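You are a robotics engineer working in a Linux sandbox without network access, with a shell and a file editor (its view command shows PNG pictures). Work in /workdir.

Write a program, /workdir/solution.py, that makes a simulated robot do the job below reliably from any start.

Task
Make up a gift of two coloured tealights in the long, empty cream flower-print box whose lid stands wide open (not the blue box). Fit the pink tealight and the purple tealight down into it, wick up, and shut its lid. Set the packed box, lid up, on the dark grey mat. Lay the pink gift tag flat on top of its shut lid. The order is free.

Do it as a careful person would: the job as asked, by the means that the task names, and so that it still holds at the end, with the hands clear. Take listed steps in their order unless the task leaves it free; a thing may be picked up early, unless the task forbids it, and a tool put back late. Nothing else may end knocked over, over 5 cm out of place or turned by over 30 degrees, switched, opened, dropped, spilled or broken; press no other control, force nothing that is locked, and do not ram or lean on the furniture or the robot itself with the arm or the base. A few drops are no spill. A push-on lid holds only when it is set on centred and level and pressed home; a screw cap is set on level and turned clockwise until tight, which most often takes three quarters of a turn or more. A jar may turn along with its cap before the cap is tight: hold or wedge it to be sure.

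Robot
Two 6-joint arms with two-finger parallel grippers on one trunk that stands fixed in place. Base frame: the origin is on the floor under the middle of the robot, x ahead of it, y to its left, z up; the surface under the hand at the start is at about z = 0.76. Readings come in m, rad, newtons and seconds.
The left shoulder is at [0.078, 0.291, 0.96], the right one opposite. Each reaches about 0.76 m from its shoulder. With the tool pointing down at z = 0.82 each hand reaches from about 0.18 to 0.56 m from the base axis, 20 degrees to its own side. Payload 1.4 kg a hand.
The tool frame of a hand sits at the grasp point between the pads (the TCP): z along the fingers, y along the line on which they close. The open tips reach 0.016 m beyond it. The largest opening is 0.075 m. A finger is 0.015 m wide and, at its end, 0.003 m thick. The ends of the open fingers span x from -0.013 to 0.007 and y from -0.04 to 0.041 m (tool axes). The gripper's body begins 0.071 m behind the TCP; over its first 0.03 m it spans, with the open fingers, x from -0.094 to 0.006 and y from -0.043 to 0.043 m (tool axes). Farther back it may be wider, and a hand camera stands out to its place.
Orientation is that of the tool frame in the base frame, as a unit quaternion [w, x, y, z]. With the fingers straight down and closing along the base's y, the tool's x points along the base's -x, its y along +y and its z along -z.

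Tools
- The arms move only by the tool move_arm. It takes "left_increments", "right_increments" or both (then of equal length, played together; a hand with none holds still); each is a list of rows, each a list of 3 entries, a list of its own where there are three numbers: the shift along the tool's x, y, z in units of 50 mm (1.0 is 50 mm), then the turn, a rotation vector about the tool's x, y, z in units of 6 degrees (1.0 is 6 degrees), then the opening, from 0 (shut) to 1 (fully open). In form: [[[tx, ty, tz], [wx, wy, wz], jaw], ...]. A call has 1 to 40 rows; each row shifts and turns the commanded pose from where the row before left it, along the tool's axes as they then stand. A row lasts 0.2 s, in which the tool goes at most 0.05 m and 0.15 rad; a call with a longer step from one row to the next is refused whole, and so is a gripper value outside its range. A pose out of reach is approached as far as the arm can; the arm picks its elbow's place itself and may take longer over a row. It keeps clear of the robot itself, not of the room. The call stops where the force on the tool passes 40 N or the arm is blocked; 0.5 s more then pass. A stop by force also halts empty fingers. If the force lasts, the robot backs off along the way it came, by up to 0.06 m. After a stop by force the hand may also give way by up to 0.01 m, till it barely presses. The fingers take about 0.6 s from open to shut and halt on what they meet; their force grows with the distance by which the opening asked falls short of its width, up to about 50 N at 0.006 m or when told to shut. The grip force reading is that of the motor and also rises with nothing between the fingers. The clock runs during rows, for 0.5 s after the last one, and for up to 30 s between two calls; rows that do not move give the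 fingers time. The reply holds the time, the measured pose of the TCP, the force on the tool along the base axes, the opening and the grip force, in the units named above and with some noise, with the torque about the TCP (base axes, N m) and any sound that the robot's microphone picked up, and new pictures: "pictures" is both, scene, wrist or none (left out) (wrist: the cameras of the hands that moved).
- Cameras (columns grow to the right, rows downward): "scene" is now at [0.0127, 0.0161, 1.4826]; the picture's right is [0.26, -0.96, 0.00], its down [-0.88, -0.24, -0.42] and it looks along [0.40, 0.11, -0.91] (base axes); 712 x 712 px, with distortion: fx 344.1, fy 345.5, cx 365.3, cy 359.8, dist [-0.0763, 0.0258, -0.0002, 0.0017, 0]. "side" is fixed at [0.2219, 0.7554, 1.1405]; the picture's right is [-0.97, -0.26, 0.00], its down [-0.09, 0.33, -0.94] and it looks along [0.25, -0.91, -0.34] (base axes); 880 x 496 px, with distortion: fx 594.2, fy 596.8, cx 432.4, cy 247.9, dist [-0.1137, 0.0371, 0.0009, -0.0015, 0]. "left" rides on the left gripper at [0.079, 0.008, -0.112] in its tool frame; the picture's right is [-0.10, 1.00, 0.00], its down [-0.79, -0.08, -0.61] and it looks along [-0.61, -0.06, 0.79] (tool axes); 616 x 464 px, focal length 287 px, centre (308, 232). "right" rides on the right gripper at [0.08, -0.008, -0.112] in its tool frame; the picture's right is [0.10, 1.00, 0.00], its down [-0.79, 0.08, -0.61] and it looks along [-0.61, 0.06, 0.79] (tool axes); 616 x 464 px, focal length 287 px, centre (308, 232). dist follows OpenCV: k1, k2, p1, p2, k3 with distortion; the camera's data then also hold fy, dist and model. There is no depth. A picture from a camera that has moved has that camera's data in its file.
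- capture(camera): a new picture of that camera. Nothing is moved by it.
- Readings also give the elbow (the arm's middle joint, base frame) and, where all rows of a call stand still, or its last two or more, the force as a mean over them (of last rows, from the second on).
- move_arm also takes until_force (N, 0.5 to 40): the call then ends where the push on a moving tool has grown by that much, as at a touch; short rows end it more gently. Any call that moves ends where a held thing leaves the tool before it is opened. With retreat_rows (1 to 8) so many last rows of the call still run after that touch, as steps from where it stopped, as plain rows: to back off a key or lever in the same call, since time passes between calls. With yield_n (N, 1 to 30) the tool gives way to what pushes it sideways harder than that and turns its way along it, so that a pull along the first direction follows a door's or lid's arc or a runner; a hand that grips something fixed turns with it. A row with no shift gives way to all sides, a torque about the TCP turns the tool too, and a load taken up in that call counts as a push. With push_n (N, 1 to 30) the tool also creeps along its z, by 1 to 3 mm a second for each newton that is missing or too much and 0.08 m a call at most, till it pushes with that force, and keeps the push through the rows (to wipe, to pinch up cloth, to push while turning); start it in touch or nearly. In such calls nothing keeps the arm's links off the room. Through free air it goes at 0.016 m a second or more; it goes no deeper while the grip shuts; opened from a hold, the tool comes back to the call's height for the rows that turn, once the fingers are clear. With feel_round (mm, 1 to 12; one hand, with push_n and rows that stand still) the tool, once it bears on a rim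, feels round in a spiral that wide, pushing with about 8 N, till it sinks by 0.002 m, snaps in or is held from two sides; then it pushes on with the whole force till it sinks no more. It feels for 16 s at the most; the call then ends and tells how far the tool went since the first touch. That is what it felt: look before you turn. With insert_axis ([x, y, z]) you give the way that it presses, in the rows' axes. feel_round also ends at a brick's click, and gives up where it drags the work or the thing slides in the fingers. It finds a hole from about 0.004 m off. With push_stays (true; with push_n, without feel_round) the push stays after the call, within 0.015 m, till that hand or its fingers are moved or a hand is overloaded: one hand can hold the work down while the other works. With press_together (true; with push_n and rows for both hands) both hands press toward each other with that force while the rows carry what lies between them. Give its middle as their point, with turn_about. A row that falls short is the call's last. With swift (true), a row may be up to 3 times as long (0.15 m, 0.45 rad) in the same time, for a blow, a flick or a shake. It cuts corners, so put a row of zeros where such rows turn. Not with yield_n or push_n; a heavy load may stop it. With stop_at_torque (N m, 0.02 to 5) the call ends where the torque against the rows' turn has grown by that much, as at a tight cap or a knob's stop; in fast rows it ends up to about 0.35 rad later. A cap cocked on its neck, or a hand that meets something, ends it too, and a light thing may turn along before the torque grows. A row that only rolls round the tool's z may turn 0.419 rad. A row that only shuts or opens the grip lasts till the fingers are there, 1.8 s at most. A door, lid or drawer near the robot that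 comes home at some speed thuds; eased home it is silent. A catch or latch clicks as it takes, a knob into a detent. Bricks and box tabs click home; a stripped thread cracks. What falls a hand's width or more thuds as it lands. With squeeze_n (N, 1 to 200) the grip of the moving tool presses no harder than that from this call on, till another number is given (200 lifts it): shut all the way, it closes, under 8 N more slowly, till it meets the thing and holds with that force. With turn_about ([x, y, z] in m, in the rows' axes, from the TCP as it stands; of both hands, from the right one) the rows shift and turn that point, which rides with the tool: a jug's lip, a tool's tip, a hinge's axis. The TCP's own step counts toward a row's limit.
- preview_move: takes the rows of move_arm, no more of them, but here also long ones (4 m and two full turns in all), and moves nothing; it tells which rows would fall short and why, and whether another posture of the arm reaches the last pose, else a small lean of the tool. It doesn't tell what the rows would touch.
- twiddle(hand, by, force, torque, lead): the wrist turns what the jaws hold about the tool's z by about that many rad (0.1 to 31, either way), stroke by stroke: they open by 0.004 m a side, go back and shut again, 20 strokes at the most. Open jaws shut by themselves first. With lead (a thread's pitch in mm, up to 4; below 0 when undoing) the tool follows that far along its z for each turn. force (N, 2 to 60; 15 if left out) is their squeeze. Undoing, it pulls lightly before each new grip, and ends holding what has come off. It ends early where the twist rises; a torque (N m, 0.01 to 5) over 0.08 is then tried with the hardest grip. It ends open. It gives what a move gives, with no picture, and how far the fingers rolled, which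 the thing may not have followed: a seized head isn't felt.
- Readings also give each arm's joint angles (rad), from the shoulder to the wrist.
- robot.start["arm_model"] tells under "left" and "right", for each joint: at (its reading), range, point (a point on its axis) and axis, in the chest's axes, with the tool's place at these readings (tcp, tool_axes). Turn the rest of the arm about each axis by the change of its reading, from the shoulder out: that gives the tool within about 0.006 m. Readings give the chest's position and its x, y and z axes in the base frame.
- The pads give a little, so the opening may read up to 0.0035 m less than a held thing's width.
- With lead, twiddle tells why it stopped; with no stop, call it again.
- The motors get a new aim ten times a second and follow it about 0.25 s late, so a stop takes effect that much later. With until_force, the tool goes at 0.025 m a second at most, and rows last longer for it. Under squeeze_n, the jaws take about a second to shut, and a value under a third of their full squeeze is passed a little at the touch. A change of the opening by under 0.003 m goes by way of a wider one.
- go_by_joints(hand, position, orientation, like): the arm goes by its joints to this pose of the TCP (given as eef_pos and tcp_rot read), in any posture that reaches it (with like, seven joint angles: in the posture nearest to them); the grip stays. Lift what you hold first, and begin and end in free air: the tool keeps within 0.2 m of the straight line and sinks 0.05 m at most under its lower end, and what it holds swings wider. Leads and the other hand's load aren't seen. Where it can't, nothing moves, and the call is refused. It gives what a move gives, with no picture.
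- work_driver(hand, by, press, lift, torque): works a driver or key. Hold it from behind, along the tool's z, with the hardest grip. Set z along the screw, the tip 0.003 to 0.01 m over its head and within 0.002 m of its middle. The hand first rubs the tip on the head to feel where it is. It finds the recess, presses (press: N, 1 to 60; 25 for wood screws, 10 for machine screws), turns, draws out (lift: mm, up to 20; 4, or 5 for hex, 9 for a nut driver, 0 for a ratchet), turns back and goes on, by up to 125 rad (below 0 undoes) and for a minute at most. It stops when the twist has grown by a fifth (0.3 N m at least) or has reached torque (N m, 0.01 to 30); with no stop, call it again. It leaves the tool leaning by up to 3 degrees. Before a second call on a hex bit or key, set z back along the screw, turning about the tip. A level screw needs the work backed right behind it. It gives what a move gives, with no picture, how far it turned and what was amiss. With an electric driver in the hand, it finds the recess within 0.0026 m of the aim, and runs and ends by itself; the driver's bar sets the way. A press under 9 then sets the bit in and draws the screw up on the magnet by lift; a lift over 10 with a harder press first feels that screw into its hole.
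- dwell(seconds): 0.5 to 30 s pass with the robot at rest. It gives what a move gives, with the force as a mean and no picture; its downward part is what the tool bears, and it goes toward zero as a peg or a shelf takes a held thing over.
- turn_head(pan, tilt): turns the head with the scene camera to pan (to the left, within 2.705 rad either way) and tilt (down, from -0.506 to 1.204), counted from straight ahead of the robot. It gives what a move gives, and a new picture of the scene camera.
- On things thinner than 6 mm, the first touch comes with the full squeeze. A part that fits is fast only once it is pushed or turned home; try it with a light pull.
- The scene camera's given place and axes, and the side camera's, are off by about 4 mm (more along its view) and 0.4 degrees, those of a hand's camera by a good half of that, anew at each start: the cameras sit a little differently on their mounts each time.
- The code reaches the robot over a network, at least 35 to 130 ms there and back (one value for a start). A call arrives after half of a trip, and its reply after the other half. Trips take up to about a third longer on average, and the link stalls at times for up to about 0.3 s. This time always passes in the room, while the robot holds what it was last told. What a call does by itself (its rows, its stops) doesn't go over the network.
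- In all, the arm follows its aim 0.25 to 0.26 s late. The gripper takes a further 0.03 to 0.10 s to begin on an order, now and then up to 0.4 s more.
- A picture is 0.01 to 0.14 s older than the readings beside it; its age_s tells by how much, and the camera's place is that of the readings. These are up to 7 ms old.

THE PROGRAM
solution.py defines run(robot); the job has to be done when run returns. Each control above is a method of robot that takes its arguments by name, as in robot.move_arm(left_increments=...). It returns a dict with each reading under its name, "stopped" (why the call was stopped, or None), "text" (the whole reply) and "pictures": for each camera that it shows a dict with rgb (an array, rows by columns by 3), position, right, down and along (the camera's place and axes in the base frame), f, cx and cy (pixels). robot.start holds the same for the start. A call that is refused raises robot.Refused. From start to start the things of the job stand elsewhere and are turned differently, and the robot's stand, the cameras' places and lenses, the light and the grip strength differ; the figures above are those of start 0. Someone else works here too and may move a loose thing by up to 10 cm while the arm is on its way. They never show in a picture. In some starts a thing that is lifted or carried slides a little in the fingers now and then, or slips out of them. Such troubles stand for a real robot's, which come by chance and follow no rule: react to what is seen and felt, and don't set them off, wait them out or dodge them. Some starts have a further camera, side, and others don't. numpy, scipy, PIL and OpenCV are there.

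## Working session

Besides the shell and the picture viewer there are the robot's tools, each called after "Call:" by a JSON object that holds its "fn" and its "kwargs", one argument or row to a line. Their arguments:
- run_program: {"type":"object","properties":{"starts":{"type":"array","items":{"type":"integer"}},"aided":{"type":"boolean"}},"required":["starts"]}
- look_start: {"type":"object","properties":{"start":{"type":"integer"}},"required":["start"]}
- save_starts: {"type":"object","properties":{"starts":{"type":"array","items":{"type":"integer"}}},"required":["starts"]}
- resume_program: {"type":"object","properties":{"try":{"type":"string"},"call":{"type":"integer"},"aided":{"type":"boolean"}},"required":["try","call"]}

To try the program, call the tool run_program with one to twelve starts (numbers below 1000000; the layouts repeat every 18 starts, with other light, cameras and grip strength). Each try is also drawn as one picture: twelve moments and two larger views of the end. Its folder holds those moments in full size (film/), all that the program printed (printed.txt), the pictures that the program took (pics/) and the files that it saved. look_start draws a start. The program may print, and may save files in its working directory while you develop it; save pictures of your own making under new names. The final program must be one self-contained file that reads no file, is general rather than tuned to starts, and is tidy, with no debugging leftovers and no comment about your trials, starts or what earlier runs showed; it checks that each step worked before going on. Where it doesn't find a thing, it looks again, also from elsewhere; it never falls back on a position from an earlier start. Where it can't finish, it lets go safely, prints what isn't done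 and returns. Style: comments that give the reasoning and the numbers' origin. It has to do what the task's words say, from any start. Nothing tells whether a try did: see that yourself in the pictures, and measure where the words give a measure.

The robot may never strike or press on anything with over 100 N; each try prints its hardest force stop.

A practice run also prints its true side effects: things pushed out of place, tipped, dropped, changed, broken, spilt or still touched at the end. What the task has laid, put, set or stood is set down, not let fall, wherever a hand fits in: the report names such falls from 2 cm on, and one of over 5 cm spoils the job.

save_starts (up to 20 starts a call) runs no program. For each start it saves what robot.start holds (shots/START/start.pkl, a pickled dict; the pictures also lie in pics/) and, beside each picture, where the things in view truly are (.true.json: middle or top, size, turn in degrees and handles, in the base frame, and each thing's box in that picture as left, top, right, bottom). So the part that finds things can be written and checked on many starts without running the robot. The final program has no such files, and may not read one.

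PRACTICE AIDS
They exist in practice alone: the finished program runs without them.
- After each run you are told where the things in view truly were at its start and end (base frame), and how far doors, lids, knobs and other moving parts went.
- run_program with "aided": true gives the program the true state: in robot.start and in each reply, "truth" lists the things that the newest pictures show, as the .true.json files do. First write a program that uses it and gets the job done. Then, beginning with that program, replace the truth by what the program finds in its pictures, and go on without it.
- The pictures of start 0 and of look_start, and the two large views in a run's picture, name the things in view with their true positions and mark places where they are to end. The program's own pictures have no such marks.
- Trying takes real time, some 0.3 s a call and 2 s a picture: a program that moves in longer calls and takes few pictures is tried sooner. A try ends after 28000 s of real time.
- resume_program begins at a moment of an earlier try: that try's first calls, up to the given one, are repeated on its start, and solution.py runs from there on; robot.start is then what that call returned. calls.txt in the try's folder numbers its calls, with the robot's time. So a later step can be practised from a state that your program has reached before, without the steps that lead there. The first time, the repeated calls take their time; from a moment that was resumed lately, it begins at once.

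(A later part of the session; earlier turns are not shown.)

```bash
cd /workdir && cat src/d_job.py
```

```text
# ---------------------------------------------------------------------------------------------
# The job
# ---------------------------------------------------------------------------------------------

HEAD_POSES = ((0, 1.05), (0.45, 1.05), (-0.45, 1.05), (0, 1.2), (0, 0.85))      # pan, tilt
# A search's score for the right thing and for its best rival on the desk lie either side of these.
LEAST_SCORE = {"mat": 0.6, "box": 0.68, "tag": 0.82, "pink": 0.72, "purple": 0.76}
MOST_SURPRISE = 25      # chi-squared; six degrees of freedom pass it once in three thousand
REACH = 0.72            # from a shoulder's axis, with the hand leaning as far as it can
CARRY_HEIGHT = 0.032    # over the flat things on the desk, and low enough for a slip to do no harm
EMPTY_HEIGHT = 0.08     # over the open lid


def is_good(fit, name):
    """The flower print and the shade take some of the box's edges away."""
    return fit.support >= (0.6 if name == "box" else 0.7) and fit.surprise < MOST_SURPRISE


def turned_like(name, place, model):
    """A thing's place, turned as nearly like the model as its symmetry allows."""
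    turn = yaw_of(model) - yaw_of(place)
    if name not in LIGHTS:
        turn -= wrap(turn, 2 * math.pi if name == "box" else math.pi)
    return place @ pose(turn=Z * turn)


class Job:
    def __init__(self, robot):
        self.robot = robot
        self.arms = {side: Arm(robot, side) for side in SIDES}
        self.world = World()
        self.calibrated = False
        self.packed = {}        # the tealights seen to sit in the box: their poses in its frame
        self.origin = None      # the hand, its grip and its pose where the held thing was taken
        self.overview = None    # the last picture of the whole desk

    # ----- moving

    def tool(self, side):
        return self.world.tool(side, self.arms[side].q)

    def held(self, side):
        return next((name for name, holder in self.world.holder.items() if holder == side), None)

    def line(self, side, *tools, step, pressing=False):
        """Take the tool straight through these true poses, by step a row."""
        tools = [self.tool(side), *tools]
        path = [self.world.readings(side, tool)[0] for a, b in zip(tools, tools[1:]) for tool in between(a, b, step)]
        self.arms[side].follow(np.clip(path, JOINT_LOW + 0.02, JOINT_HIGH - 0.02), pressing)
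        self.world.note_posture(side, self.arms[side].q)

    def travel(self, side, goal):
        """Swing the joints evenly to the goal, which keeps off the chest; rise over what is in the way."""
        world, name, start = self.world, self.held(side), self.tool(side)
        points, floor, step = hand_points(self.arms[side].jaw * FULL_OPENING), EMPTY_HEIGHT, 0.04
        if name:
            points = np.vstack([hand_points(self.arms[side].opening),
                                apply(world.hold(name), thing_points(name, world.lid))])
            floor, step = CARRY_HEIGHT, 0.02
        first, last = self.arms[side].q, world.readings(side, goal)[0]
        tools, lifts = [], []
        for t in np.linspace(0, 1, 2 + int(np.abs(last - first).max() / (2 * step))):
            tool = world.tool(side, first + (last - first) * t)
            tool[2, 3] = start[2, 3] + (goal[2, 3] - start[2, 3]) * t
            lift = max(0, TABLE + floor - apply(tool, points)[:, 2].min())
            while world.gap(apply(shifted(tool, Z * lift), points)) < 0.012:    # the arm's error in motion
                lift += 0.005
            tools.append(tool)
            lifts.append(lift)
        self.line(side, *(shifted(tool, Z * max(lifts[max(0, k - 1):k + 2])) for k, tool in enumerate(tools)),
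                  goal, step=step)

    def park(self, side):
        """Out to its side and 0.2 m over the desk, an arm hides nothing and is clear of the other."""
        swing = SIDES[side] * 70 * DEG
        tool = hand_pose(apply(pose(shoulder(side), Z * swing), X * 0.27), swing, 0)
        if np.linalg.norm(self.tool(side)[:3, 3] - tool[:3, 3]) > 0.03:
            self.travel(side, tool)

    def use(self, side):
        for other in SIDES:
            if other != side:
                self.park(other)

    # ----- seeing

    def hand_view(self, side):
        """A still row lets the arm come to rest, since the picture is older than the readings."""
        arm = self.arms[side]
        reply = arm.send([[[0, 0, 0], [0, 0, 0], arm.jaw]], pictures="wrist")
        self.world.note_posture(side, arm.q)
        return View(side, reply["pictures"][side], arm.q, arm.opening)

    def support_height(self, name, place):
        """The height of what lies under a place, and how unsure that is: the pad is not mapped."""
        world = self.world
        if name == "tag" and "box" in world.anchor and not self.lid_open():
            if np.all(np.abs(apply(inverse(world.thing("box")), place[:3, 3])[:2]) < np.array(BOX[:2]) / 2):
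                return world.thing("box")[2, 3] + HINGE[2] + WALL, 0.002
        if name == "mat":
            return TABLE, 0.0005
        if "mat" in world.anchor:
            if np.all(np.abs(apply(inverse(world.thing("mat")), place[:3, 3])[:2]) < np.array(MAT[:2]) / 2):
                return TABLE + MAT[2], 0.002
        return TABLE + PAD / 2, 0.003

    def refit(self, view, name, start=None):
        """Take a thing's edges into the belief if they are where the belief allows."""
        reaches = (3, 2, 2, 1.5) if view.q is None else (6, 4, 2, 1.5) if name == "box" else (10, 6, 3, 2)
        fit = self.world.fit(view, name, reaches, start)
        if is_good(fit, name):
            self.world = fit.world
        return is_good(fit, name)

    def find(self, view, name, centre, reach):
        """Search for a thing; one that is not where the belief allows has been moved."""
        world, known = self.world, name in self.world.anchor
        camera, lid = world.camera(view), world.lid if "box" in world.anchor else LID_OPEN
        foot = world.thing(name)[2, 3] if known else TABLE + PAD / 2
        for score, place in search(view, camera, name, centre, reach, foot, lid):
            if score < LEAST_SCORE[name]:
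                break
            if min(distance(place, pose(shoulder(side))) for side in SIDES) > REACH:
                continue
            if known and distance(place, world.thing(name)) < 0.06:
                if self.refit(view, name, turned_like(name, place, world.thing(name))):
                    return True
            # The search took the height for granted, so slide along the ray to the right one.
            height, spread = self.support_height(name, place)
            place[:3, 3] += (place[:3, 3] - camera[:3, 3]) * (height - foot) / (foot - camera[2, 3])
            tilt = 0.004 if name == "mat" else 0.03
            self.world = world.fork()
            self.world.put(name, place, (0.02, 0.02, spread, tilt, tilt, 0.2, 0.1), lid)
            if self.refit(view, name):
                return True
            self.world = world
        return False

    def loosen(self, name, shift, turn):
        """Allow for what a touch may have done to a thing."""
        spread = [shift, shift, 0.0005, 0.01, 0.01, turn, 0.1]
        self.world.put(name, self.world.thing(name), spread)

    def look(self, side, *wanted):
        """Update all that the hand's camera shows. A wanted thing must be there, and not have moved."""
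        view, world = self.hand_view(side), self.world
        name = self.held(side)
        if name:    # between flat pads it can slide and pivot, but not move along their line
            closing = np.abs(world.hold(name)[1, :3])
            spread = [*(0.003 - 0.0025 * closing), *(0.02 + 0.1 * closing), 0.1]
            world.put(name, world.hold(name), spread, holder=side)
            if not self.refit(view, name):
                raise Setback(f"the {name} is not seen in the hand")
        for name in [name for name in THINGS if name in world.anchor and world.holder[name] is None]:
            before = self.world.thing(name)
            if name != "box" and self.world.blur(view, name) > 5 and self.world.fit(view, name, ()).seen > 20:
                found = self.find(view, name, before[:2, 3], 0.08) or self.refit(view, name)
            else:
                found = self.refit(view, name) or (name in wanted and self.find(view, name, before[:2, 3], 0.04))
            if name in wanted and not (found and distance(before, self.world.thing(name)) < 0.015):
                raise Setback(f"the {name} is not where it was")
        return view

    def desk_views(self):
        """Pictures of the desk: from the head turned several ways, then from each hand."""
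        for pan, tilt in HEAD_POSES:
            view = View("scene", self.robot.turn_head(pan=pan, tilt=tilt)["pictures"]["scene"])
            if (pan, tilt) == HEAD_POSES[0]:
                self.overview = view
            yield view
        for side, sign in SIDES.items():
            for swing in (25, -15, -50):
                tip = apply(pose(shoulder(side), Z * sign * swing * DEG), (0.3, 0, -0.03))
                self.travel(side, hand_pose(tip, sign * swing * DEG, 0))
                yield self.hand_view(side)
            self.park(side)

    def survey(self):
        """With both arms out of the way, find everything that is not packed."""
        for side in SIDES:
            self.park(side)
        missing = [name for name in THINGS if name not in self.packed]
        for view in self.desk_views():
            missing = [name for name in missing if not (self.find(view, name, (0.42, 0), 0.62)
                                                        or name in self.world.anchor and self.refit(view, name))]
            if not missing:
                return
        raise Setback("not found: " + ", ".join(missing))

    def calibrate(self, side):
        """The open fingers show the camera's mount, and the level mat shows the joints' offsets.

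        Three postures as unlike as can be tell the offsets apart. Until then the hand may be
        0.03 m off, so it keeps well over the desk.
        """
        self.use(side)
        self.arms[side].grip(FULL_OPENING)
        fit = self.world.fit(self.hand_view(side), "fingers", (12, 8, 4, 2, 1.5))
        if is_good(fit, "fingers"):
            self.world = fit.world
        options = viewpoints(self.world, side, self.world.thing("mat")[:3, 3], 0.1)
        options = options or viewpoints(self.world, side, self.world.thing("tag")[:3, 3], 0.1)
        visited = [self.arms[side].q]
        for _ in range(3 if options else 0):
            q, tool = max(options, key=lambda option: min(np.linalg.norm(option[0] - q) for q in visited))
            visited.append(q)
            self.travel(side, tool)
            self.look(side)

    # ----- handling

    def take(self, side, name, grip, tool):
        """Look twice on the way down, since the thing may be moved until the last moment."""
        arm = self.arms[side]

        def over(height):
            return shifted(self.world.thing(name) @ tool, Z * height)

        self.use(side)
        arm.jaw = grip.opening / FULL_OPENING
        self.travel(side, over(LOOK_HEIGHT))
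        self.look(side, name)
        self.line(side, over(NEAR_HEIGHT), step=0.01)
        self.look(side, name)
        self.settle(side, over(NEAR_HEIGHT))
        self.line(side, over(-grip.press), step=0.005, pressing=grip.press > 0)
        arm.grip(0, squeeze_n=grip.squeeze)
        if abs(arm.opening - grip.width) > 0.004:       # the pads give by up to 3.5 mm
            self.loosen(name, 0.005, 0.1)
            raise Setback(f"the {name} is not between the fingers")
        self.origin = side, grip, over(0)
        hold = inverse(self.tool(side)) @ self.world.thing(name) @ tool @ inverse(grip.tool)
        hold[1, 3] = inverse(grip.tool)[1, 3]           # the closing jaws have centred it
        self.world.put(name, hold, [0] * 7, holder=side)
        self.line(side, shifted(self.origin[2], Z * 0.03), step=0.007)
        self.look(side)

    def settle(self, side, tool):
        """Correct a small error while nothing touches; under 1.5 mm the friction makes it a lottery."""
        for _ in range(2):
            error = inverse(self.tool(side)) @ tool
            if np.linalg.norm(error[:3, 3]) > 0.0015 or np.linalg.norm(turn_of(error)) > 1 * DEG:
                self.line(side, tool, step=0.003)

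    def release(self, side):
        """Open a little and draw back: from a tealight along the tilted fingers, else straight up."""
        name, (_, grip, _) = self.held(side), self.origin
        self.world.put(name, self.world.thing(name), [0.003] * 3 + [0.03] * 3 + [0.1])
        self.origin = None
        self.arms[side].grip(grip.release)
        tool = self.tool(side)
        self.line(side, shifted(tool, (-tool[:3, 2] if name in LIGHTS else Z) * 0.05), step=0.01)

    def put(self, side, name, goals):
        """Aim the thing, not the hand: each look shows anew how it sits in the fingers."""
        goal = best_put(self.world, side, name, self.origin[1]._replace(tool=inverse(self.world.hold(name))), goals)[1]
        if goal is None:
            raise Setback(f"the {name} cannot be put down as it is held")
        wanted = [goal.parent] if goal.parent else []

        def at(shift):
            return shifted(place_of(self.world, goal)[0], shift) @ inverse(self.world.hold(name))

        self.travel(side, at(place_of(self.world, goal)[1]))
        self.look(side, *wanted)
        near = Z * (NEAR_HEIGHT if name in LIGHTS else 0.01)    # a tealight's goal is 15 mm under the rim
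        self.line(side, at(near + Z * 0.006), at(near), step=0.006)
        self.look(side, *wanted)
        self.settle(side, at(near))
        self.line(side, at(-Z * (0 if goal.parent == "box" and name in LIGHTS else 0.001)), step=0.003, pressing=True)
        self.release(side)
        if goal.parent:
            self.loosen(goal.parent, 0.002, 0.02)

    def carry(self, name, goals):
        """Carry a thing to the best of the goals, or else to a bare spot from where that can be done."""
        takes = takes_for(self.world, name)
        take = best_carry(self.world, name, takes, goals)[1]
        if take is None:
            take, goals = self.plan_stop(name, takes, goals)
        _, side, grip, tool = take
        self.take(side, name, grip, tool)
        self.put(side, name, goals)
        return side if goals[0].parent else None

    def plan_stop(self, name, takes, goals):
        """The take and the goals for a stop on the bare desk, between the arms."""
        world, best = self.world, (math.inf, None, None)
        camera = world.camera(self.overview)
        size = 0.11 if name == "box" else 0.065     # the thing and the open fingers
        for x, y in itertools.product(np.arange(0.22, 0.47, 0.04), np.arange(-0.28, 0.41, 0.04)):
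            spot = pose((x, y, TABLE))
            if not self.overview.bare(camera, spot, size) or distance(spot, world.thing(name)) < 0.03:
                continue
            for heading in np.arange(0, 360 if name == "box" else 180, 30) * DEG:
                future = world.fork()
                future.put(name, spot @ pose(turn=Z * heading), [0] * 7)
                stops = [Goal(None, future.thing(name) @ turn, Z * 0.03, 0) for turn in turns_for(name)]
                cost, take = best_carry(world, name, takes, stops)
                if cost < best[0]:
                    cost += best_carry(future, name, takes_for(future, name), goals)[0]
                if cost < best[0]:
                    best = cost, take, stops
                if name in LIGHTS:
                    break
        if best[1] is None:
            raise Setback(f"no hand can bring the {name} to its place")
        return best[1:]

    def free_hands(self):
        """Set a held thing back where it was taken, open the jaws a little and rise."""
        for side, arm in self.arms.items():
            name = self.held(side)
            if name:
                _, grip, tool = self.origin
                if abs(arm.opening - grip.width) < 0.004:
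                    self.travel(side, shifted(tool, Z * 0.03))
                    self.line(side, tool, step=0.005, pressing=True)
                self.release(side)
            elif arm.jaw == 0:
                arm.grip(arm.opening + 0.012)

    # ----- the steps

    def lid_open(self):
        return self.world.lid > 4 * DEG

    def in_frame(self, parent, name):
        return inverse(self.world.thing(parent)) @ self.world.thing(name)

    def box_is_set(self):
        """Its middle is well inside the mat, whose half width is 0.05 m, and it stands level."""
        box = self.in_frame("mat", "box")
        return math.hypot(*box[:2, 3]) < 0.025 and tilt_of(box) < 4 * DEG

    def tag_is_laid(self):
        """Its middle is over the inner half of the lid, at the lid's height, and it lies flat."""
        tag = self.in_frame("box", "tag")
        return (abs(tag[0, 3]) < 0.04 and abs(tag[1, 3]) < 0.01 and abs(tag[2, 3] - HINGE[2]) < 0.006
                and tilt_of(tag) < 6 * DEG)

    def set_box(self):
        loose = [name for name in LIGHTS + ("tag",) if name not in self.packed]
        goals = box_goals(self.world, loose)
        if not goals:
            raise Setback("the box cannot be worked on the mat")
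        self.carry("box", goals)

    def inspect(self, *names):
        """Look into the box along its length, and note which of these tealights sit flat on its floor."""
        box = self.world.thing("box")
        inside = apply(box, [(x, y, LIGHT_HEIGHT) for x in np.linspace(-0.06, 0.06, 7) for y in (-0.014, 0.014)])
        options = []
        for side in SIDES:
            for q, tool in viewpoints(self.world, side, box[:3, 3], 0.075):
                eye = apply(tool, HAND_BALLS[0, :3])
                hidden = np.any([behind(box @ frame, half, eye, inside) for frame, half in blocks("box", self.world.lid)], axis=0)
                options.append((hidden.mean() * 5 + np.linalg.norm(eye - box[:3, 3]) * 10
                                + 0.3 * np.linalg.norm(q - self.arms[side].q), side, tool))
        _, side, tool = min(options, key=lambda option: option[0])
        self.use(side)
        self.arms[side].jaw = 1.0
        self.travel(side, tool)
        for name in names:
            self.world.forget(name)
            self.packed.pop(name, None)
        view = self.look(side, "box")
        box = self.world.thing("box")
        for name in names:
            score, place = search(view, self.world.camera(view), name, box[:2, 3], 0.09, box[2, 3] + WALL, 0, 1)[0]
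            self.world.put(name, place, (0.005, 0.005, 0.005, 0.2, 0.2, 0, 0))
            if score < 0.4 or not self.refit(view, name):
                self.world.forget(name)
                continue
            light = self.in_frame("box", name)
            # Lying on a wall, it would be 19 mm higher on that side.
            if abs(light[0, 3]) < 0.066 and abs(light[1, 3]) < 0.005 and light[2, 3] < 0.005 and tilt_of(light) < 10 * DEG:
                self.packed[name] = light
                self.world.forget(name)

    def pack(self, name):
        if np.all(np.abs(self.in_frame("box", name)[:2, 3]) < np.array(BOX[:2]) / 2):
            self.inspect(name)      # it has slipped into the box, perhaps well
            if name not in self.world.anchor:
                return
        landings = [LANDING, -LANDING]
        for other in self.packed.values():      # a tealight and a finger's room from the other one
            landings = [x for x in (other[0, 3] + 2 * LANDING, other[0, 3] - 2 * LANDING) if abs(x) < 0.05]
            landings = landings or [-math.copysign(0.05, other[0, 3])]
        if self.carry(name, light_goals(landings)):
            self.inspect(name, *self.packed)

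    def shut_lid(self):
        """One fingertip swings the lid over and presses it home; the other passes before the box."""
        _, side, tool = best_lid_hand(self.world)
        if side is None:
            raise Setback("no hand reaches the lid")
        arm = self.arms[side]

        def at(shift):
            return self.world.thing("box") @ shifted(tool, shift)

        self.use(side)
        arm.jaw = 1.0
        self.travel(side, at(LID_PATH[0]))
        self.look(side, "box")
        self.settle(side, at(LID_PATH[0]))
        self.line(side, at(LID_PATH[1]), step=0.008)
        arm.heard = ""
        self.line(side, *map(at, LID_PATH[2:]), step=0.004, pressing=True)
        self.line(side, at(LID_PATH[-1] + Z * 0.06), step=0.01)
        # A lid that has not caught may stand anywhere; the angle that fits the picture best tells.
        view, fits = self.hand_view(side), []
        for lid in np.arange(0, 136, 15) * DEG:
            world = self.world.fork()
            world.put("box", world.thing("box"), (0.003, 0.003, 0.0005, 0.01, 0.01, 0.03, 0.1), lid)
            fits.append(world.fit(view, "box", (6, 4, 2, 1.5)))
        fit = fits[0] if "click" in arm.heard else max(fits, key=lambda fit: fit.support)
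        self.world = fit.world
        if "click" in arm.heard:
            self.world.put("box", self.world.thing("box"), (0.002, 0.002, 0.0005, 0.01, 0.01, 0.02, 0), 0)

    def lay_tag(self):
        side = self.carry("tag", tag_goals())
        if side:
            self.look(side, "box", "tag")

    def to_do(self):
        """What is still to be done, in order: (words, step)."""
        if not all(name in self.world.anchor or name in self.packed for name in THINGS):
            return [("finding all the things", self.survey)]
        steps = [("setting the box on the mat", self.set_box, self.box_is_set())]
        steps += [(f"packing the {name} tealight", lambda name=name: self.pack(name), name in self.packed)
                  for name in LIGHTS]
        steps += [("shutting the lid", self.shut_lid, not self.lid_open()),
                  ("laying the tag on the lid", self.lay_tag, self.tag_is_laid())]
        return [(words, step) for words, step, done in steps if not done]


def run(robot):
    job = Job(robot)
    setbacks = 0
    for _ in range(30):
        try:
            job.free_hands()
            job.survey()
            if not job.calibrated:
                for side in SIDES:
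                    job.calibrate(side)
                job.calibrated = True
                continue
            steps = job.to_do()
            if not steps:
                print("The gift is made up.")
                return
            steps[0][1]()
        except Setback as setback:
            print("Starting afresh:", setback)
            setbacks += 1
            if setbacks > 3:
                break
    print("Not done:", "; ".join(words for words, _ in job.to_do()))
```

```bash
cd /workdir && cat dev/tail.py dev/off.py dev/mont.py; ls runs | tail -5; ls runs/018_start4 runs/018_start4/pics; cat runs/018_start4/out.txt | cut -c1-200 | head -150
```

```text
# ===== DEV LOGGING (not part of the final program)
import pickle, time, traceback, builtins
np.set_printoptions(precision=1, suppress=True, linewidth=220)
_OUT = open('out.txt', 'w'); _LOG = []; _ST = {'t': 0, 'n': 0, 'truth': None, 'job': None}
def _say(*a): _OUT.write(' '.join(map(str, a)) + '\n'); _OUT.flush()
def print(*a): builtins.print(*a); _say('PRINT', *a)
class _Robot:
    def __init__(s, r): s.r = r; s.start = r.start; s.Refused = r.Refused
    def __getattr__(s, k):
        def f(**kw):
            o = getattr(s.r, k)(**kw); _ST['n'] += 1; _ST['t'] = o.get('t', _ST['t']); _ST['o'] = o
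            if o.get('pictures'): _ST['truth'] = o.get('truth')
            if o.get('heard') or o.get('stopped'): _say('   !!', _ST['n'], o.get('heard'), o.get('stopped'))
            return o
        return f
def _wrap(cls, name, before=None, after=None):
    f = getattr(cls, name)
    def g(s, *a, **k):
        b = before(s, *a, **k) if before else None
        r = f(s, *a, **k)
        if after: after(s, r, b, *a, **k)
        return r
    setattr(cls, name, g)
for _n in ('survey', 'calibrate', 'set_box', 'pack', 'inspect', 'shut_lid', 'lay_tag', 'release', 'plan_stop'):
    _wrap(Job, _n, lambda s, *a, _n=_n, **k: _say(f"== {_n} {[x for x in a if isinstance(x,str)]} call {_ST['n']} t={_ST['t']:.0f}"))
_wrap(Job, 'take', lambda s, side, name, grip, tool: _say(f"== take {side} {name} lean {math.degrees(math.acos(-grip.tool[2,2])):.0f} at {grip.tool[:3,3]*1000} call {_ST['n']}"))
_wrap(Job, 'put', lambda s, side, name, goals: _say(f"== put {side} {name} call {_ST['n']}"))
def _line(s, r, b, side, *tools, **k):
    T = s.tool(side); G = tools[-1]
    _say(f"   {_ST['n']} line {side[0]} to {G[:3,3]*1000} err {(T[:3,3]-G[:3,3])*1000} rot {turn_of(T@inverse(G))/DEG} f {_ST['o'][side+'_ft_force']} w {s.arms[side].opening}")
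_wrap(Job, 'line', None, _line)
_wrap(Arm, 'grip', None, lambda s, r, b, *a, **k: _say(f"   {_ST['n']} grip {a} -> {s.opening}"))
def _truth(name, near):
    n = {'mat': 'piercing mat', 'box': 'flowered gift box', 'tag': 'chipboard tag'}.get(name, 'tealight')
    c = [t for t in _ST['truth'] or [] if t['name'] == n and 'centre' in t]
    if not c: return ''
    t = min(c, key=lambda t: np.linalg.norm(np.array(t['centre'][:2]) - near[:2, 3]))
    return f"truth-est {(np.r_[t['centre'][:2], t['foot_top_z'][0]] - near[:3,3])*1000} tilt {t.get('tilt')}"
_FITS = []
_wrap(World, 'fit', None, lambda s, r, b, view, name, reaches, start=None: reaches and _FITS.append((s, r)) or
      reaches and r.seen >= 10 and _say(f"      fit {_ST['n']} {view.camera} {name}{'*' if start is not None else ''} {r.support:.2f}/{r.seen} s{r.surprise:.0f}" + ('' if name == 'fingers' else
      f" d {(r.world.thing(name)[:3,3]-s.thing(name)[:3,3])*1000} at {r.world.thing(name)[:3,3]*1000} tilt {tilt_of(r.world.thing(name))/DEG:.1f}" + (f" yaw {yaw_of(r.world.thing(name))/DEG:.1f}" if name not in LIGHTS else '') + (f" lid {r.world.lid/DEG:.0f}" if name == 'box' else '') + ' ' + _truth(name, r.world.thing(name))) + ('' if is_good(r, name) else ' BAD')))
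_search = search
def search(view, cam, kind, *a, **k):
    r = _search(view, cam, kind, *a, **k); _say(f"      search {kind}", *[f"{s:.2f}@{p[0,3]:.3f},{p[1,3]:.3f}" for s, p in r]); return r
def _keep(s, r, b, *a, **k): _LOG.append((_ST['n'], r.camera, r.q, r.opening, s.world.fork().__dict__, dict(s.packed), _ST['truth']))
_wrap(Job, 'hand_view', None, _keep)
_wrap(Job, 'inspect', None, lambda s, r, b, *a: _say('   packed', {k: (v[:3, 3] * 1000, round(tilt_of(v) / DEG, 1)) for k, v in s.packed.items()}))
_run = run
def run(robot):
    t0 = time.process_time()
    try: _run(_Robot(robot))
    except Exception: _say(traceback.format_exc()); raise
    finally: _say(f"END t={_ST['t']:.0f} cpu={time.process_time()-t0:.0f}"); pickle.dump(_LOG, open('worlds.pkl', 'wb'))
import pickle,sys,glob,json,time
exec(open('/workdir/src/a_geometry.py').read());exec(open('/workdir/src/b_vision.py').read())
np.set_printoptions(precision=1,suppress=True,linewidth=200)
sys.path.insert(0,'/workdir/dev');from layouts import LAY
def truths(T):
    R={}
    for t in T:
        if 'centre' not in t or 'foot_top_z' not in t: continue
        n={'piercing mat':'mat','flowered gift box':'box'}.get(t['name'])
        if t['name']=='tealight': n='pink' if t['foot_top_z'][0]>0.763 else 'purple'
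        if t['name']=='chipboard tag' and t['centre'][1]<0.15: n='tag'
        if n: R[n]=pose((*t['centre'][:2],t['foot_top_z'][0]),Z*(t['yaw']+(180 if n=='box' else 0))*DEG)
    return R
def view_of(o,c):
    return View(c,o['pictures'][c]) if c=='scene' else View(c,o['pictures'][c],backward(c,read_pose(o,c))[0],o[c+'_grip_width'])
import cv2,sys,numpy as np
out,cols,scale=sys.argv[1],int(sys.argv[2]),float(sys.argv[3])
ims=[]
for f in sys.argv[4:]:
    i=cv2.imread(f);i=cv2.resize(i,None,fx=scale,fy=scale,interpolation=cv2.INTER_AREA if scale<1 else cv2.INTER_CUBIC)
    cv2.putText(i,f.split('/')[-1][:-4],(3,12),0,0.45,(0,255,255),1);ims.append(i)
H=max(i.shape[0] for i in ims);W=max(i.shape[1] for i in ims)
R=(len(ims)+cols-1)//cols
M=np.zeros((H*R,W*cols,3),np.uint8)
for k,i in enumerate(ims): M[k//cols*H:k//cols*H+i.shape[0],k%cols*W:k%cols*W+i.shape[1]]=i
cv2.imwrite(out,M)
015_start8
015_start9
016_start0
017_start0
018_start4
runs/018_start4:
calls.txt
film
film.png
out.txt
pics
printed.txt
solution.py
worlds.pkl

runs/018_start4/pics:
000_left.json
000_left.png
000_right.json
000_right.png
000_scene.json
000_scene.png
000_side.json
000_side.png
005_scene.json
005_scene.png
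007_left.json
007_left.png
010_left.json
010_left.png
014_left.json
014_left.png
017_left.json
017_left.png
021_right.json
021_right.png
024_right.json
024_right.png
028_right.json
028_right.png
031_right.json
031_right.png
034_scene.json
034_scene.png
037_left.json
037_left.png
039_left.json
039_left.png
044_left.json
044_left.png
048_left.json
048_left.png
050_left.json
050_left.png
058_scene.json
058_scene.png
060_right.json
060_right.png
063_scene.json
063_scene.png
066_right.json
066_right.png
068_right.json
068_right.png
075_right.json
075_right.png
082_scene.json
082_scene.png
084_left.json
084_left.png
087_left.json
087_left.png
094_left.json
094_left.png
101_scene.json
101_scene.png
103_right.json
103_right.png
106_right.json
106_right.png
112_right.json
112_right.png
115_right.json
115_right.png
== survey [] call 0 t=0
   1 line l to [152.3 553.7 976. ] err [-2.1  0.9  0.9] rot [ 0.1  0.9 -0.1] f [1.2, 2.0, 1.0] w 0.0749
   2 line r to [ 152.3 -553.7  976. ] err [0.8 0.  0.1] rot [ 0.  -0.2  0.4] f [0.4, 0.5, 2.7] w 0.075
      search mat 1.00@0.307,0.050 0.62@-0.110,0.003 0.56@0.312,0.070
      fit 3 scene mat 1.00/112 s0 d [2.3 1.8 0. ] at [310.8  52.  760. ] tilt 0.0 yaw 80.7 
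      search box 0.88@0.490,0.065 0.69@0.482,0.062 0.65@0.487,0.072
      fit 3 scene box 0.97/172 s0 d [-3.1 -0.5 -0.1] at [486.9  64.5 762.4] tilt 0.2 yaw -80.9 lid 120 truth-est [-1.9 -9.5  2.6] tilt 0
      search tag 1.00@0.245,-0.103 0.73@0.670,-0.022 0.72@0.650,-0.043
      fit 3 scene tag 1.00/44 s1 d [ 2.6 -0.5 -1.3] at [ 247.6 -103.   761.2] tilt 0.7 yaw 150.1 truth-est [-1.6 -7.  -1.2] tilt 0
      search pink 0.99@0.470,-0.062 0.55@0.578,-0.598 0.55@0.792,-0.430
      fit 3 scene pink 1.00/32 s0 d [ 2.8 -1.1 -0.7] at [472.8 -63.6 761.8] tilt 1.0 truth-est [-3.8 -7.4  3.2] tilt 0
      search purple 1.00@0.550,0.258 0.62@0.820,-0.385 0.60@0.825,-0.432
      fit 3 scene purple 1.00/32 s1 d [ 1.3  1.  -0.9] at [551.3 258.5 761.6] tilt 1.3 truth-est [-2.3 -9.5 -1.6] tilt 0
== calibrate ['left'] call 3 t=12
   4 grip (0.075,) -> 0.0749
      fit 5 left fingers 1.00/72 s0
   6 line l to [219.   -2.  928.5] err [ 0.4 -0.3 -0.5] rot [-0.2 -0.1 -0.2] f [1.4, -3.2, 1.8] w 0.0749
      search mat 0.99@0.299,0.034 0.55@0.298,0.015 0.54@0.304,0.057
      fit 7 left mat* 1.00/112 s1 d [-0.5 -1.6  0. ] at [312.2  50.5 760.1] tilt 0.0 yaw 80.8 truth-est [-2.2 -6.5 -0.1] tilt 0
      fit 7 left box 1.00/97 s1 d [-0.3 -0.1  1.7] at [488.1  62.9 764.4] tilt 0.6 yaw -80.9 lid 121 truth-est [-3.1 -7.9  0.6] tilt 0
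      fit 7 left pink 1.00/32 s1 d [-0.7 -0.1  1.5] at [473.4 -64.4 763.4] tilt 2.1 truth-est [-4.4 -6.6  1.6] tilt 0
      fit 7 left purple 1.00/32 s1 d [ 1.3  0.6 -1.9] at [553.  257.8 759.7] tilt 2.3 truth-est [-4.  -8.8  0.3] tilt 0
   9 line l to [273.2  29.3 884. ] err [1.8 0.3 0. ] rot [ 0.2 -0.3  0.1] f [1.2, -4.2, -0.6] w 0.0749
      fit 10 left mat 0.92/101 s6 d [ 1.  -1.7 -0. ] at [314.   48.9 760. ] tilt 0.1 yaw 80.8 truth-est [-4.  -4.9  0. ] tilt 0
   11 line l to [264.7  79.8 880. ] err [1.  0.7 0.8] rot [ 0.2 -0.4 -0.1] f [0.8, -3.1, 0.0] w 0.0749
      search mat 1.00@0.317,0.047 0.63@0.319,0.067 0.54@0.319,0.028
      fit 12 left mat* 1.00/112 s4 d [-2.   1.1  0. ] at [312.  50. 760.] tilt 0.1 yaw 80.9 truth-est [-2. -6.  0.] tilt 0
      fit 12 left box 0.92/99 s1 d [0.2 0.2 0.1] at [487.7  62.8 764.7] tilt 0.7 yaw -81.0 lid 121 truth-est [-2.7 -7.8  0.3] tilt 0
      fit 12 left tag 1.00/44 s0 d [ 0.4 -0.3 -1.5] at [ 249.  -104.8  760. ] tilt 0.4 yaw 150.3 truth-est [-3.  -5.2 -0. ] tilt 0
      fit 12 left pink 1.00/32 s1 d [-0.1  0.1  0.1] at [472.3 -64.3 763.9] tilt 2.6 truth-est [-3.3 -6.7  1.1] tilt 0
      fit 12 left purple 1.00/24 s2 d [ 1.4  2.  -1.1] at [553.  259.5 758.4] tilt 2.2 truth-est [ -4.  -10.5   1.6] tilt 0
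== calibrate ['right'] call 12 t=42
   13 line l to [152.3 553.7 976. ] err [-0.8  0.7 -2.5] rot [-0.2  0.1  0.3] f [2.0, 1.8, 0.8] w 0.0749
   14 grip (0.075,) -> 0.075
      fit 15 right fingers 0.74/72 s2
   16 line r to [264.   78.7 880. ] err [-1.9 -1.7  0.4] rot [-0.1  0.6  0.1] f [-0.7, -3.6, -0.1] w 0.075
      search mat 1.00@0.306,0.067 0.55@0.313,0.087 0.53@0.300,0.048
      fit 17 right mat* 1.00/112 s11 d [-3.1 -2.4 -0. ] at [308.8  48.6 760. ] tilt 0.1 yaw 80.7 truth-est [ 1.2 -4.6 -0. ] tilt 0
      fit 17 right box 0.98/82 s0 d [-0.1 -0.1  0. ] at [484.4  60.2 764.8] tilt 0.6 yaw -81.2 lid 121 truth-est [ 0.6 -5.2  0.2] tilt 0
      fit 17 right tag 0.98/43 s0 d [-0. -0. -0.] at [ 245.2 -106.3  760. ] tilt 0.4 yaw 150.1 truth-est [ 0.8 -3.7  0. ] tilt 0
      fit 17 right pink 0.97/32 s0 d [ 0.2 -0.  -0.1] at [468.5 -66.4 764.1] tilt 2.6 truth-est [ 0.5 -4.6  0.9] tilt 0
      fit 17 right purple 1.00/32 s0 d [ 0.3  0.1 -0.1] at [550.3 256.1 758.6] tilt 2.3 truth-est [-1.3 -7.1  1.4] tilt 0
   19 line r to [266.4  51.  884. ] err [ 0.8  0.5 -1.7] rot [-0.3 -0.4 -0.5] f [2.6, 3.2, -0.9] w 0.075
      fit 20 right mat 0.88/109 s5 d [-0.9 -0.5  0. ] at [308.  48. 760.] tilt 0.1 yaw 80.7 truth-est [ 2. -4. -0.] tilt 0
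      fit 20 right tag 1.00/28 s0 d [-0.1  0.2  0.1] at [ 244.2 -106.6  760.2] tilt 0.4 yaw 149.9 truth-est [ 1.8 -3.4 -0.2] tilt 0
   21 line r to [257.9 -42.7 928.5] err [0.7 0.6 1.7] rot [ 0.6 -0.2  0.2] f [2.0, 1.9, 1.3] w 0.075
      search mat 1.00@0.305,0.045 0.57@0.312,0.065 0.55@0.303,0.026
      fit 22 right mat* 1.00/112 s2 d [0.3 0.4 0. ] at [308.3  48.5 760. ] tilt 0.1 yaw 80.7 truth-est [ 1.7 -4.5 -0. ] tilt 0
      fit 22 right box 0.95/118 s0 d [ 0.1 -0.1  0. ] at [484.   60.  764.7] tilt 0.5 yaw -81.1 lid 121 truth-est [ 1.  -5.   0.3] tilt 0
      fit 22 right pink 1.00/32 s1 d [-0.2 -0.   0.1] at [467.8 -66.5 763.9] tilt 2.5 truth-est [ 1.2 -4.5  1.1] tilt 0
== survey [] call 22 t=78
   23 line r to [ 152.3 -553.7  976. ] err [ 2.   0.1 -1. ] rot [0.3 0.3 0. ] f [-1.5, 6.1, -4.0] w 0.075
      search mat 1.00@0.305,0.048 0.64@-0.115,0.000 0.55@-0.097,0.010
      fit 24 scene mat* 1.00/112 s0 d [ 0. -0.  0.] at [308.3  48.4 760. ] tilt 0.1 yaw 80.7 
      search box 0.87@0.485,0.060 0.67@0.482,0.068 0.64@0.487,0.052
      fit 24 scene box* 0.97/172 s0 d [ 0.3  0.  -0.1] at [484.1  60.  764.6] tilt 0.6 yaw -81.1 lid 121 truth-est [ 0.9 -5.   0.4] tilt 0
      search tag 1.00@0.245,-0.107 0.73@0.670,-0.028 0.69@0.650,-0.048
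      fit 24 scene tag* 1.00/44 s0 d [-0.  -0.1 -0. ] at [ 244.8 -106.2  760.1] tilt 0.5 yaw 150.0 truth-est [ 1.2 -3.8 -0.1] tilt 0
      search pink 1.00@0.467,-0.068 0.54@0.790,-0.435 0.54@0.575,-0.598
      fit 24 scene pink* 1.00/32 s0 d [ 0. -0. -0.] at [468.  -66.6 763.9] tilt 2.6 truth-est [ 1.  -4.4  1.1] tilt 0
      search purple 1.00@0.550,0.255 0.64@0.820,-0.390 0.60@0.828,-0.440
      fit 24 scene purple* 1.00/32 s0 d [ 0.2  0.2 -0.1] at [549.9 255.9 758.3] tilt 2.4 truth-est [-0.9 -6.9  1.7] tilt 0
== set_box [] call 24 t=86
== take left box lean 15 at [-80.5  -1.7  22.5] call 24
   25 line l to [470.4 139.4 846.9] err [-0.6 -1.4  0.5] rot [ 0.1  0.  -0.1] f [-5.9, 2.5, 0.1] w 0.0211
      fit 26 left box 0.82/186 s2 d [ 0.9 -0.2  0. ] at [485.2  59.9 764.6] tilt 0.3 yaw -81.1 lid 121 truth-est [-0.2 -4.9  0.4] tilt 0
      fit 26 left purple 1.00/32 s3 d [-0.8 -0.5  0.4] at [550.2 255.2 758.7] tilt 2.3 truth-est [-1.2 -6.2  1.3] tilt 0
   27 line l to [471.1 138.8 808.9] err [-0.   0.7  0.2] rot [-0.2  0.1 -0.1] f [4.2, -1.8, 1.0] w 0.0211
      fit 28 left box 0.78/145 s1 d [-0.   0.1 -0. ] at [484.9  59.6 764.5] tilt 0.4 yaw -81.3 lid 121 truth-est [ 0.1 -4.6  0.5] tilt 0
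      fit 28 left purple 1.00/25 s1 d [ 0.1  0.1 -0. ] at [550.3 255.5 758.6] tilt 2.2 truth-est [-1.3 -6.5  1.4] tilt 0
   29 line l to [471.1 139.  786.8] err [-1.   0.2  0.3] rot [-0.1 -0.1  0.1] f [-1.0, -0.2, 2.2] w 0.0211
   30 grip (0,) -> 0.0006
   31 line l to [471.1 139.  816.8] err [-1.1  0.4 -3.8] rot [ 0.2  0.1 -0.1] f [-0.4, -0.5, -2.9] w 0.0006
      fit 32 left box 0.96/78 s0 d [0.3 0.  0.6] at [485.3  60.3 792.8] tilt 0.8 yaw -81.4 lid 122 truth-est [-0.3 -5.3 -0.8] tilt 0
      fit 32 left purple 1.00/32 s1 d [-0.2 -0.2  0.1] at [550.1 255.3 758.7] tilt 2.2 truth-est [-1.1 -6.3  1.3] tilt 0
== put left box call 32
   34 line l to [389.1  38.6 819.2] err [0.2 1.5 0.1] rot [0.1 0.2 0.3] f [3.6, -2.9, -2.1] w 0.0006
      fit 35 left box 0.90/78 s0 d [-0.2 -1.2  0.2] at [309.   48.3 799.7] tilt 0.5 yaw 170.8 lid 122 truth-est [ 3.  -0.3 -0.7] tilt 1
      fit 35 left mat 0.97/60 s18 d [-0.2 -0.3  0. ] at [308.8  48.  760.1] tilt 0.1 yaw 80.6 truth-est [ 1.2 -4.  -0.1] tilt 0
      fit 35 left tag 1.00/19 s0 d [0.  0.  0.1] at [ 244.9 -106.5  760.2] tilt 0.4 yaw 149.9 truth-est [ 1.1 -3.5 -0.2] tilt 0
      fit 35 left pink 0.97/32 s2 d [-0.5  0.   0.3] at [467.9 -67.1 763.9] tilt 2.6 truth-est [ 1.1 -3.9  1.1] tilt 0
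   36 line l to [388.8  39.4 799. ] err [-1.  -0.6  1.5] rot [ 0.  -0.1 -0.3] f [0.6, -0.1, 1.6] w 0.0006
      fit 37 left box 0.94/77 s0 d [-0.1 -0.4 -0.5] at [307.6  47.3 780. ] tilt 0.3 yaw 170.4 lid 121 truth-est [ 1.4 -2.3  1. ] tilt 1
      fit 37 left mat 0.98/47 s1 d [-0.1  0.   0. ] at [308.6  48.  760.1] tilt 0.1 yaw 80.6 truth-est [ 1.4 -4.  -0.1] tilt 0
      fit 37 left tag 1.00/16 s0 d [ 0.  -0.1 -0.1] at [ 244.7 -106.7  760.1] tilt 0.2 yaw 149.9 truth-est [ 1.3 -3.3 -0.1] tilt 0
      fit 37 left pink 1.00/32 s2 d [ 0.   0.1 -0. ] at [468.  -67.1 763.8] tilt 2.8 truth-est [ 1.  -3.9  1.2] tilt 0
   38 line l to [388.7  39.6 788.7] err [-0.6 -0.  -0.6] rot [0.2 0.1 0.1] f [-0.2, 0.4, 1.5] w 0.0006
== release ['left'] call 38 t=120
   39 grip (0.018,) -> 0.0187
   40 line l to [389.2  39.5 837.9] err [-0.4 -1.3 -2.1] rot [0.  0.2 0. ] f [-2.4, 1.9, -3.4] w 0.0187
== survey [] call 40 t=124
   42 line l to [152.3 553.7 976. ] err [ 0.8 -0.4 -0.6] rot [-0.1 -0.5 -0.2] f [2.2, 3.0, 0.1] w 0.0187
      search mat 0.64@-0.115,0.000 0.55@-0.097,0.010 0.54@-0.133,0.013
      fit 43 scene mat 0.90/83 s0 d [ 0.  -0.   0.1] at [308.6  47.9 760.1] tilt 0.0 yaw 80.5 
      search box 0.60@0.310,0.048 0.58@0.867,-0.095 0.51@0.627,-0.058
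      fit 43 scene box 0.97/244 s1 d [-0.1  1.5  0.4] at [307.9  49.3 768.1] tilt 0.8 yaw 170.8 lid 122 truth-est [ 2.1 -3.3  0.9] tilt 0
      search tag 1.00@0.242,-0.107 0.73@0.670,-0.028 0.71@0.650,-0.048
      fit 43 scene tag* 1.00/44 s0 d [ 0. -0. -0.] at [ 244.6 -107.2  760.2] tilt 0.2 yaw 149.9 truth-est [ 1.4 -2.8 -0.2] tilt 0
      search pink 1.00@0.467,-0.068 0.55@0.573,-0.603 0.54@0.790,-0.438
      fit 43 scene pink* 1.00/32 s0 d [ 0.  0. -0.] at [467.9 -67.5 763.7] tilt 2.8 truth-est [ 1.1 -3.5  1.3] tilt 0
      search purple 1.00@0.550,0.255 0.64@0.820,-0.393 0.61@0.825,-0.440
      fit 43 scene purple* 1.00/32 s0 d [ 0.1  0.  -0. ] at [549.8 254.6 758.1] tilt 2.3 truth-est [-0.8 -5.6  1.9] tilt 0
== pack ['pink'] call 43 t=136
== take right pink lean 15 at [-3.1  0.  22.5] call 43
   44 line r to [466.6 -70.3 846.2] err [ 2.  -0.5  1.6] rot [-0.  -0.4 -0.1] f [1.8, 0.4, 1.9] w 0.0541
      search mat 0.21@0.369,0.025 0.21@0.354,0.040 0.21@0.378,-0.002
      fit 45 right mat 0.95/22 s2 d [-0.1 -0.1 -0.1] at [308.5  47.3 760.1] tilt 0.2 yaw 80.5 truth-est [ 1.5 -3.3 -0.1] tilt 0
      fit 45 right box 0.76/108 s1 d [-0.2  0.2  0.3] at [307.6  49.5 768.3] tilt 1.2 yaw 170.8 lid 123 truth-est [ 2.4 -3.5  0.7] tilt 0
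      fit 45 right pink 0.00/32 s0 d [0. 0. 0.] at [467.8 -67.6 763.8] tilt 2.8 truth-est [51.2 81.6  1.2] tilt 0 BAD
      search pink 0.00@0.427,-0.102 0.00@0.427,-0.081 0.00@0.427,-0.060
PRINT Starting afresh: the pink is not where it was
== survey [] call 45 t=144
   46 line r to [ 152.3 -553.7  976. ] err [ 0.5 -0.5 -0. ] rot [0.1 0.2 0.1] f [2.2, -3.3, 0.9] w 0.0541
      search mat 0.64@-0.115,0.005 0.54@-0.097,-0.005 0.54@0.310,0.045
      fit 47 scene mat 0.90/84 s0 d [0. 0. 0.] at [308.6  47.3 760. ] tilt 0.4 yaw 80.6 
      search box 0.60@0.310,0.050 0.58@0.867,-0.095 0.53@0.617,-0.055
      fit 47 scene box 0.98/244 s0 d [0. 0. 0.] at [307.6  49.5 768.4] tilt 1.4 yaw 170.8 lid 123 truth-est [ 2.4 -3.5  0.6] tilt 0
      search tag 1.00@0.242,-0.107 0.75@0.670,-0.028 0.71@0.650,-0.048
      fit 47 scene tag* 1.00/44 s0 d [ 0. -0. -0.] at [ 244.5 -107.3  760.3] tilt 0.2 yaw 149.9 truth-est [ 1.5 -2.7 -0.3] tilt 0
      search pink 0.99@0.517,0.018 0.55@0.790,-0.438 0.52@0.662,-0.037
      fit 47 scene pink 1.00/32 s0 d [ 1.5 -0.5 -0.6] at [519.9  17.1 761.9] tilt 1.0 truth-est [-0.9 -3.1  3.1] tilt 0
      search purple 1.00@0.550,0.255 0.62@0.820,-0.393 0.57@0.828,-0.443
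      fit 47 scene purple* 1.00/32 s0 d [ 0.1  0.  -0.1] at [549.9 254.4 758.1] tilt 2.4 truth-est [-0.9 -5.4  1.9] tilt 0
== pack ['pink'] call 47 t=151
== take right pink lean 25 at [-4.9  0.  21.5] call 47
   48 line r to [516.8  13.7 843.4] err [ 0.8 -1.1 -0.2] rot [-0.  0.  0.] f [6.2, 3.9, 2.0] w 0.0541
      fit 49 right box 0.92/13 s4 d [ 0.2 -0.1 -0.6] at [307.8  49.4 767.8] tilt 1.4 yaw 170.6 lid 123 truth-est [ 2.2 -3.4  1.2] tilt 0
      fit 49 right pink 1.00/32 s3 d [-1.7 -0.1  2.2] at [518.   16.9 764.1] tilt 2.3 truth-est [ 1.  -2.9  0.9] tilt 0
   50 line r to [515.2  14.  807.8] err [ 0.  -1.3 -0.1] rot [ 0.1 -0.1 -0. ] f [1.2, 0.1, 1.9] w 0.0541
      fit 51 right pink 0.97/32 s2 d [-0.2 -0.1  0.2] at [517.8  16.8 764.3] tilt 2.9 truth-est [ 1.2 -2.8  0.7] tilt 0
   52 line r to [515.1  14.1 808. ] err [-0.7  0.1 -1.6] rot [-0.2 -0.1  0.1] f [-10.7, -8.6, 0.2] w 0.0541
   53 line r to [515.1  14.1 808. ] err [ 0.2  1.4 -0.3] rot [-0.1 -0.1  0.2] f [-6.5, -5.5, -0.7] w 0.0541
   54 line r to [515.1  14.1 786. ] err [-0.  0.  3.] rot [-0.1 -0.   0.2] f [-0.6, 1.1, 2.0] w 0.0541
   55 grip (0,) -> 0.0349
   56 line r to [515.1  14.1 816. ] err [-1.9 -0.9 -7.3] rot [-0.4  0.7  0.1] f [1.9, 1.6, -2.1] w 0.0349
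PRINT Starting afresh: the pink is not seen in the hand
   58 line r to [515.1  14.1 816. ] err [-1.6 -0.9 -5.5] rot [-0.2  0.4 -0. ] f [4.7, 3.0, 1.0] w 0.0349
   59 line r to [515.1  14.1 786. ] err [1.3 1.7 3.2] rot [ 0.3 -0.5  0. ] f [6.3, 4.5, -0.1] w 0.0349
== release ['right'] call 59 t=175
   60 grip (0.0465,) -> 0.0459
   61 line r to [502.6   0.9 834.5] err [0.5 1.8 2. ] rot [ 0.1 -0.3 -0.1] f [4.8, 3.6, -1.2] w 0.0459
== survey [] call 61 t=178
   62 line r to [ 152.3 -553.7  976. ] err [-0.   0.2 -1.5] rot [ 0.5 -0.3  0.1] f [1.6, -0.2, -0.3] w 0.0459
      search mat 0.63@-0.115,0.005 0.55@-0.097,-0.005 0.54@0.310,0.045
      fit 63 scene mat 0.90/84 s0 d [0. 0. 0.] at [308.6  47.3 760. ] tilt 0.5 yaw 80.5 
      search box 0.60@0.307,0.048 0.59@0.867,-0.095 0.53@0.617,-0.055
      fit 63 scene box 0.97/244 s0 d [0. 0. 0.] at [307.8  49.5 767.8] tilt 1.5 yaw 170.6 lid 123 truth-est [ 2.2 -3.5  1.2] tilt 0
      search tag 1.00@0.242,-0.107 0.74@0.670,-0.028 0.72@0.650,-0.048
      fit 63 scene tag* 1.00/44 s0 d [ 0. -0. -0.] at [ 244.4 -107.2  760.3] tilt 0.2 yaw 149.9 truth-est [ 1.6 -2.8 -0.3] tilt 0
      search pink 0.99@0.515,0.020 0.54@0.782,-0.435 0.52@0.570,-0.595
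```

```bash
cd /workdir && cat runs/018_start4/calls.txt | sed -n '50,95p' | cut -c1-150; python3 dev/mont.py v/m.png 2 1 runs/018_start4/pics/075_right.png runs/018_start4/pics/094_left.png runs/018_start4/pics/112_right.png runs/018_start4/pics/115_right.png
```

```text
50 161.9 s move_arm
51 162.7 s move_arm
52 163.9 s move_arm
53 164.7 s move_arm
54 166.4 s move_arm
55 169.2 s move_arm
56 170.8 s move_arm
57 171.6 s move_arm
58 172.9 s move_arm
59 174.7 s move_arm
60 176.5 s move_arm
61 178.1 s move_arm
62 184.4 s move_arm
63 185.5 s turn_head
64 194.5 s move_arm
65 195.3 s move_arm
66 197.2 s move_arm
67 198.0 s move_arm
68 199.4 s move_arm
69 200.2 s move_arm
70 201.8 s move_arm
71 204.8 s move_arm
72 206.5 s move_arm
73 207.3 s move_arm
74 208.7 s move_arm
75 210.7 s move_arm
76 212.5 s move_arm
77 214.3 s move_arm
78 220.2 s move_arm
79 221.3 s turn_head
80 231.2 s move_arm
81 232.1 s move_arm
82 233.9 s move_arm
83 234.7 s move_arm
84 236.1 s move_arm
85 236.9 s move_arm
86 238.6 s move_arm
87 241.6 s move_arm
88 243.2 s move_arm
89 244.0 s move_arm
90 248.2 s move_arm
91 249.0 s move_arm
```

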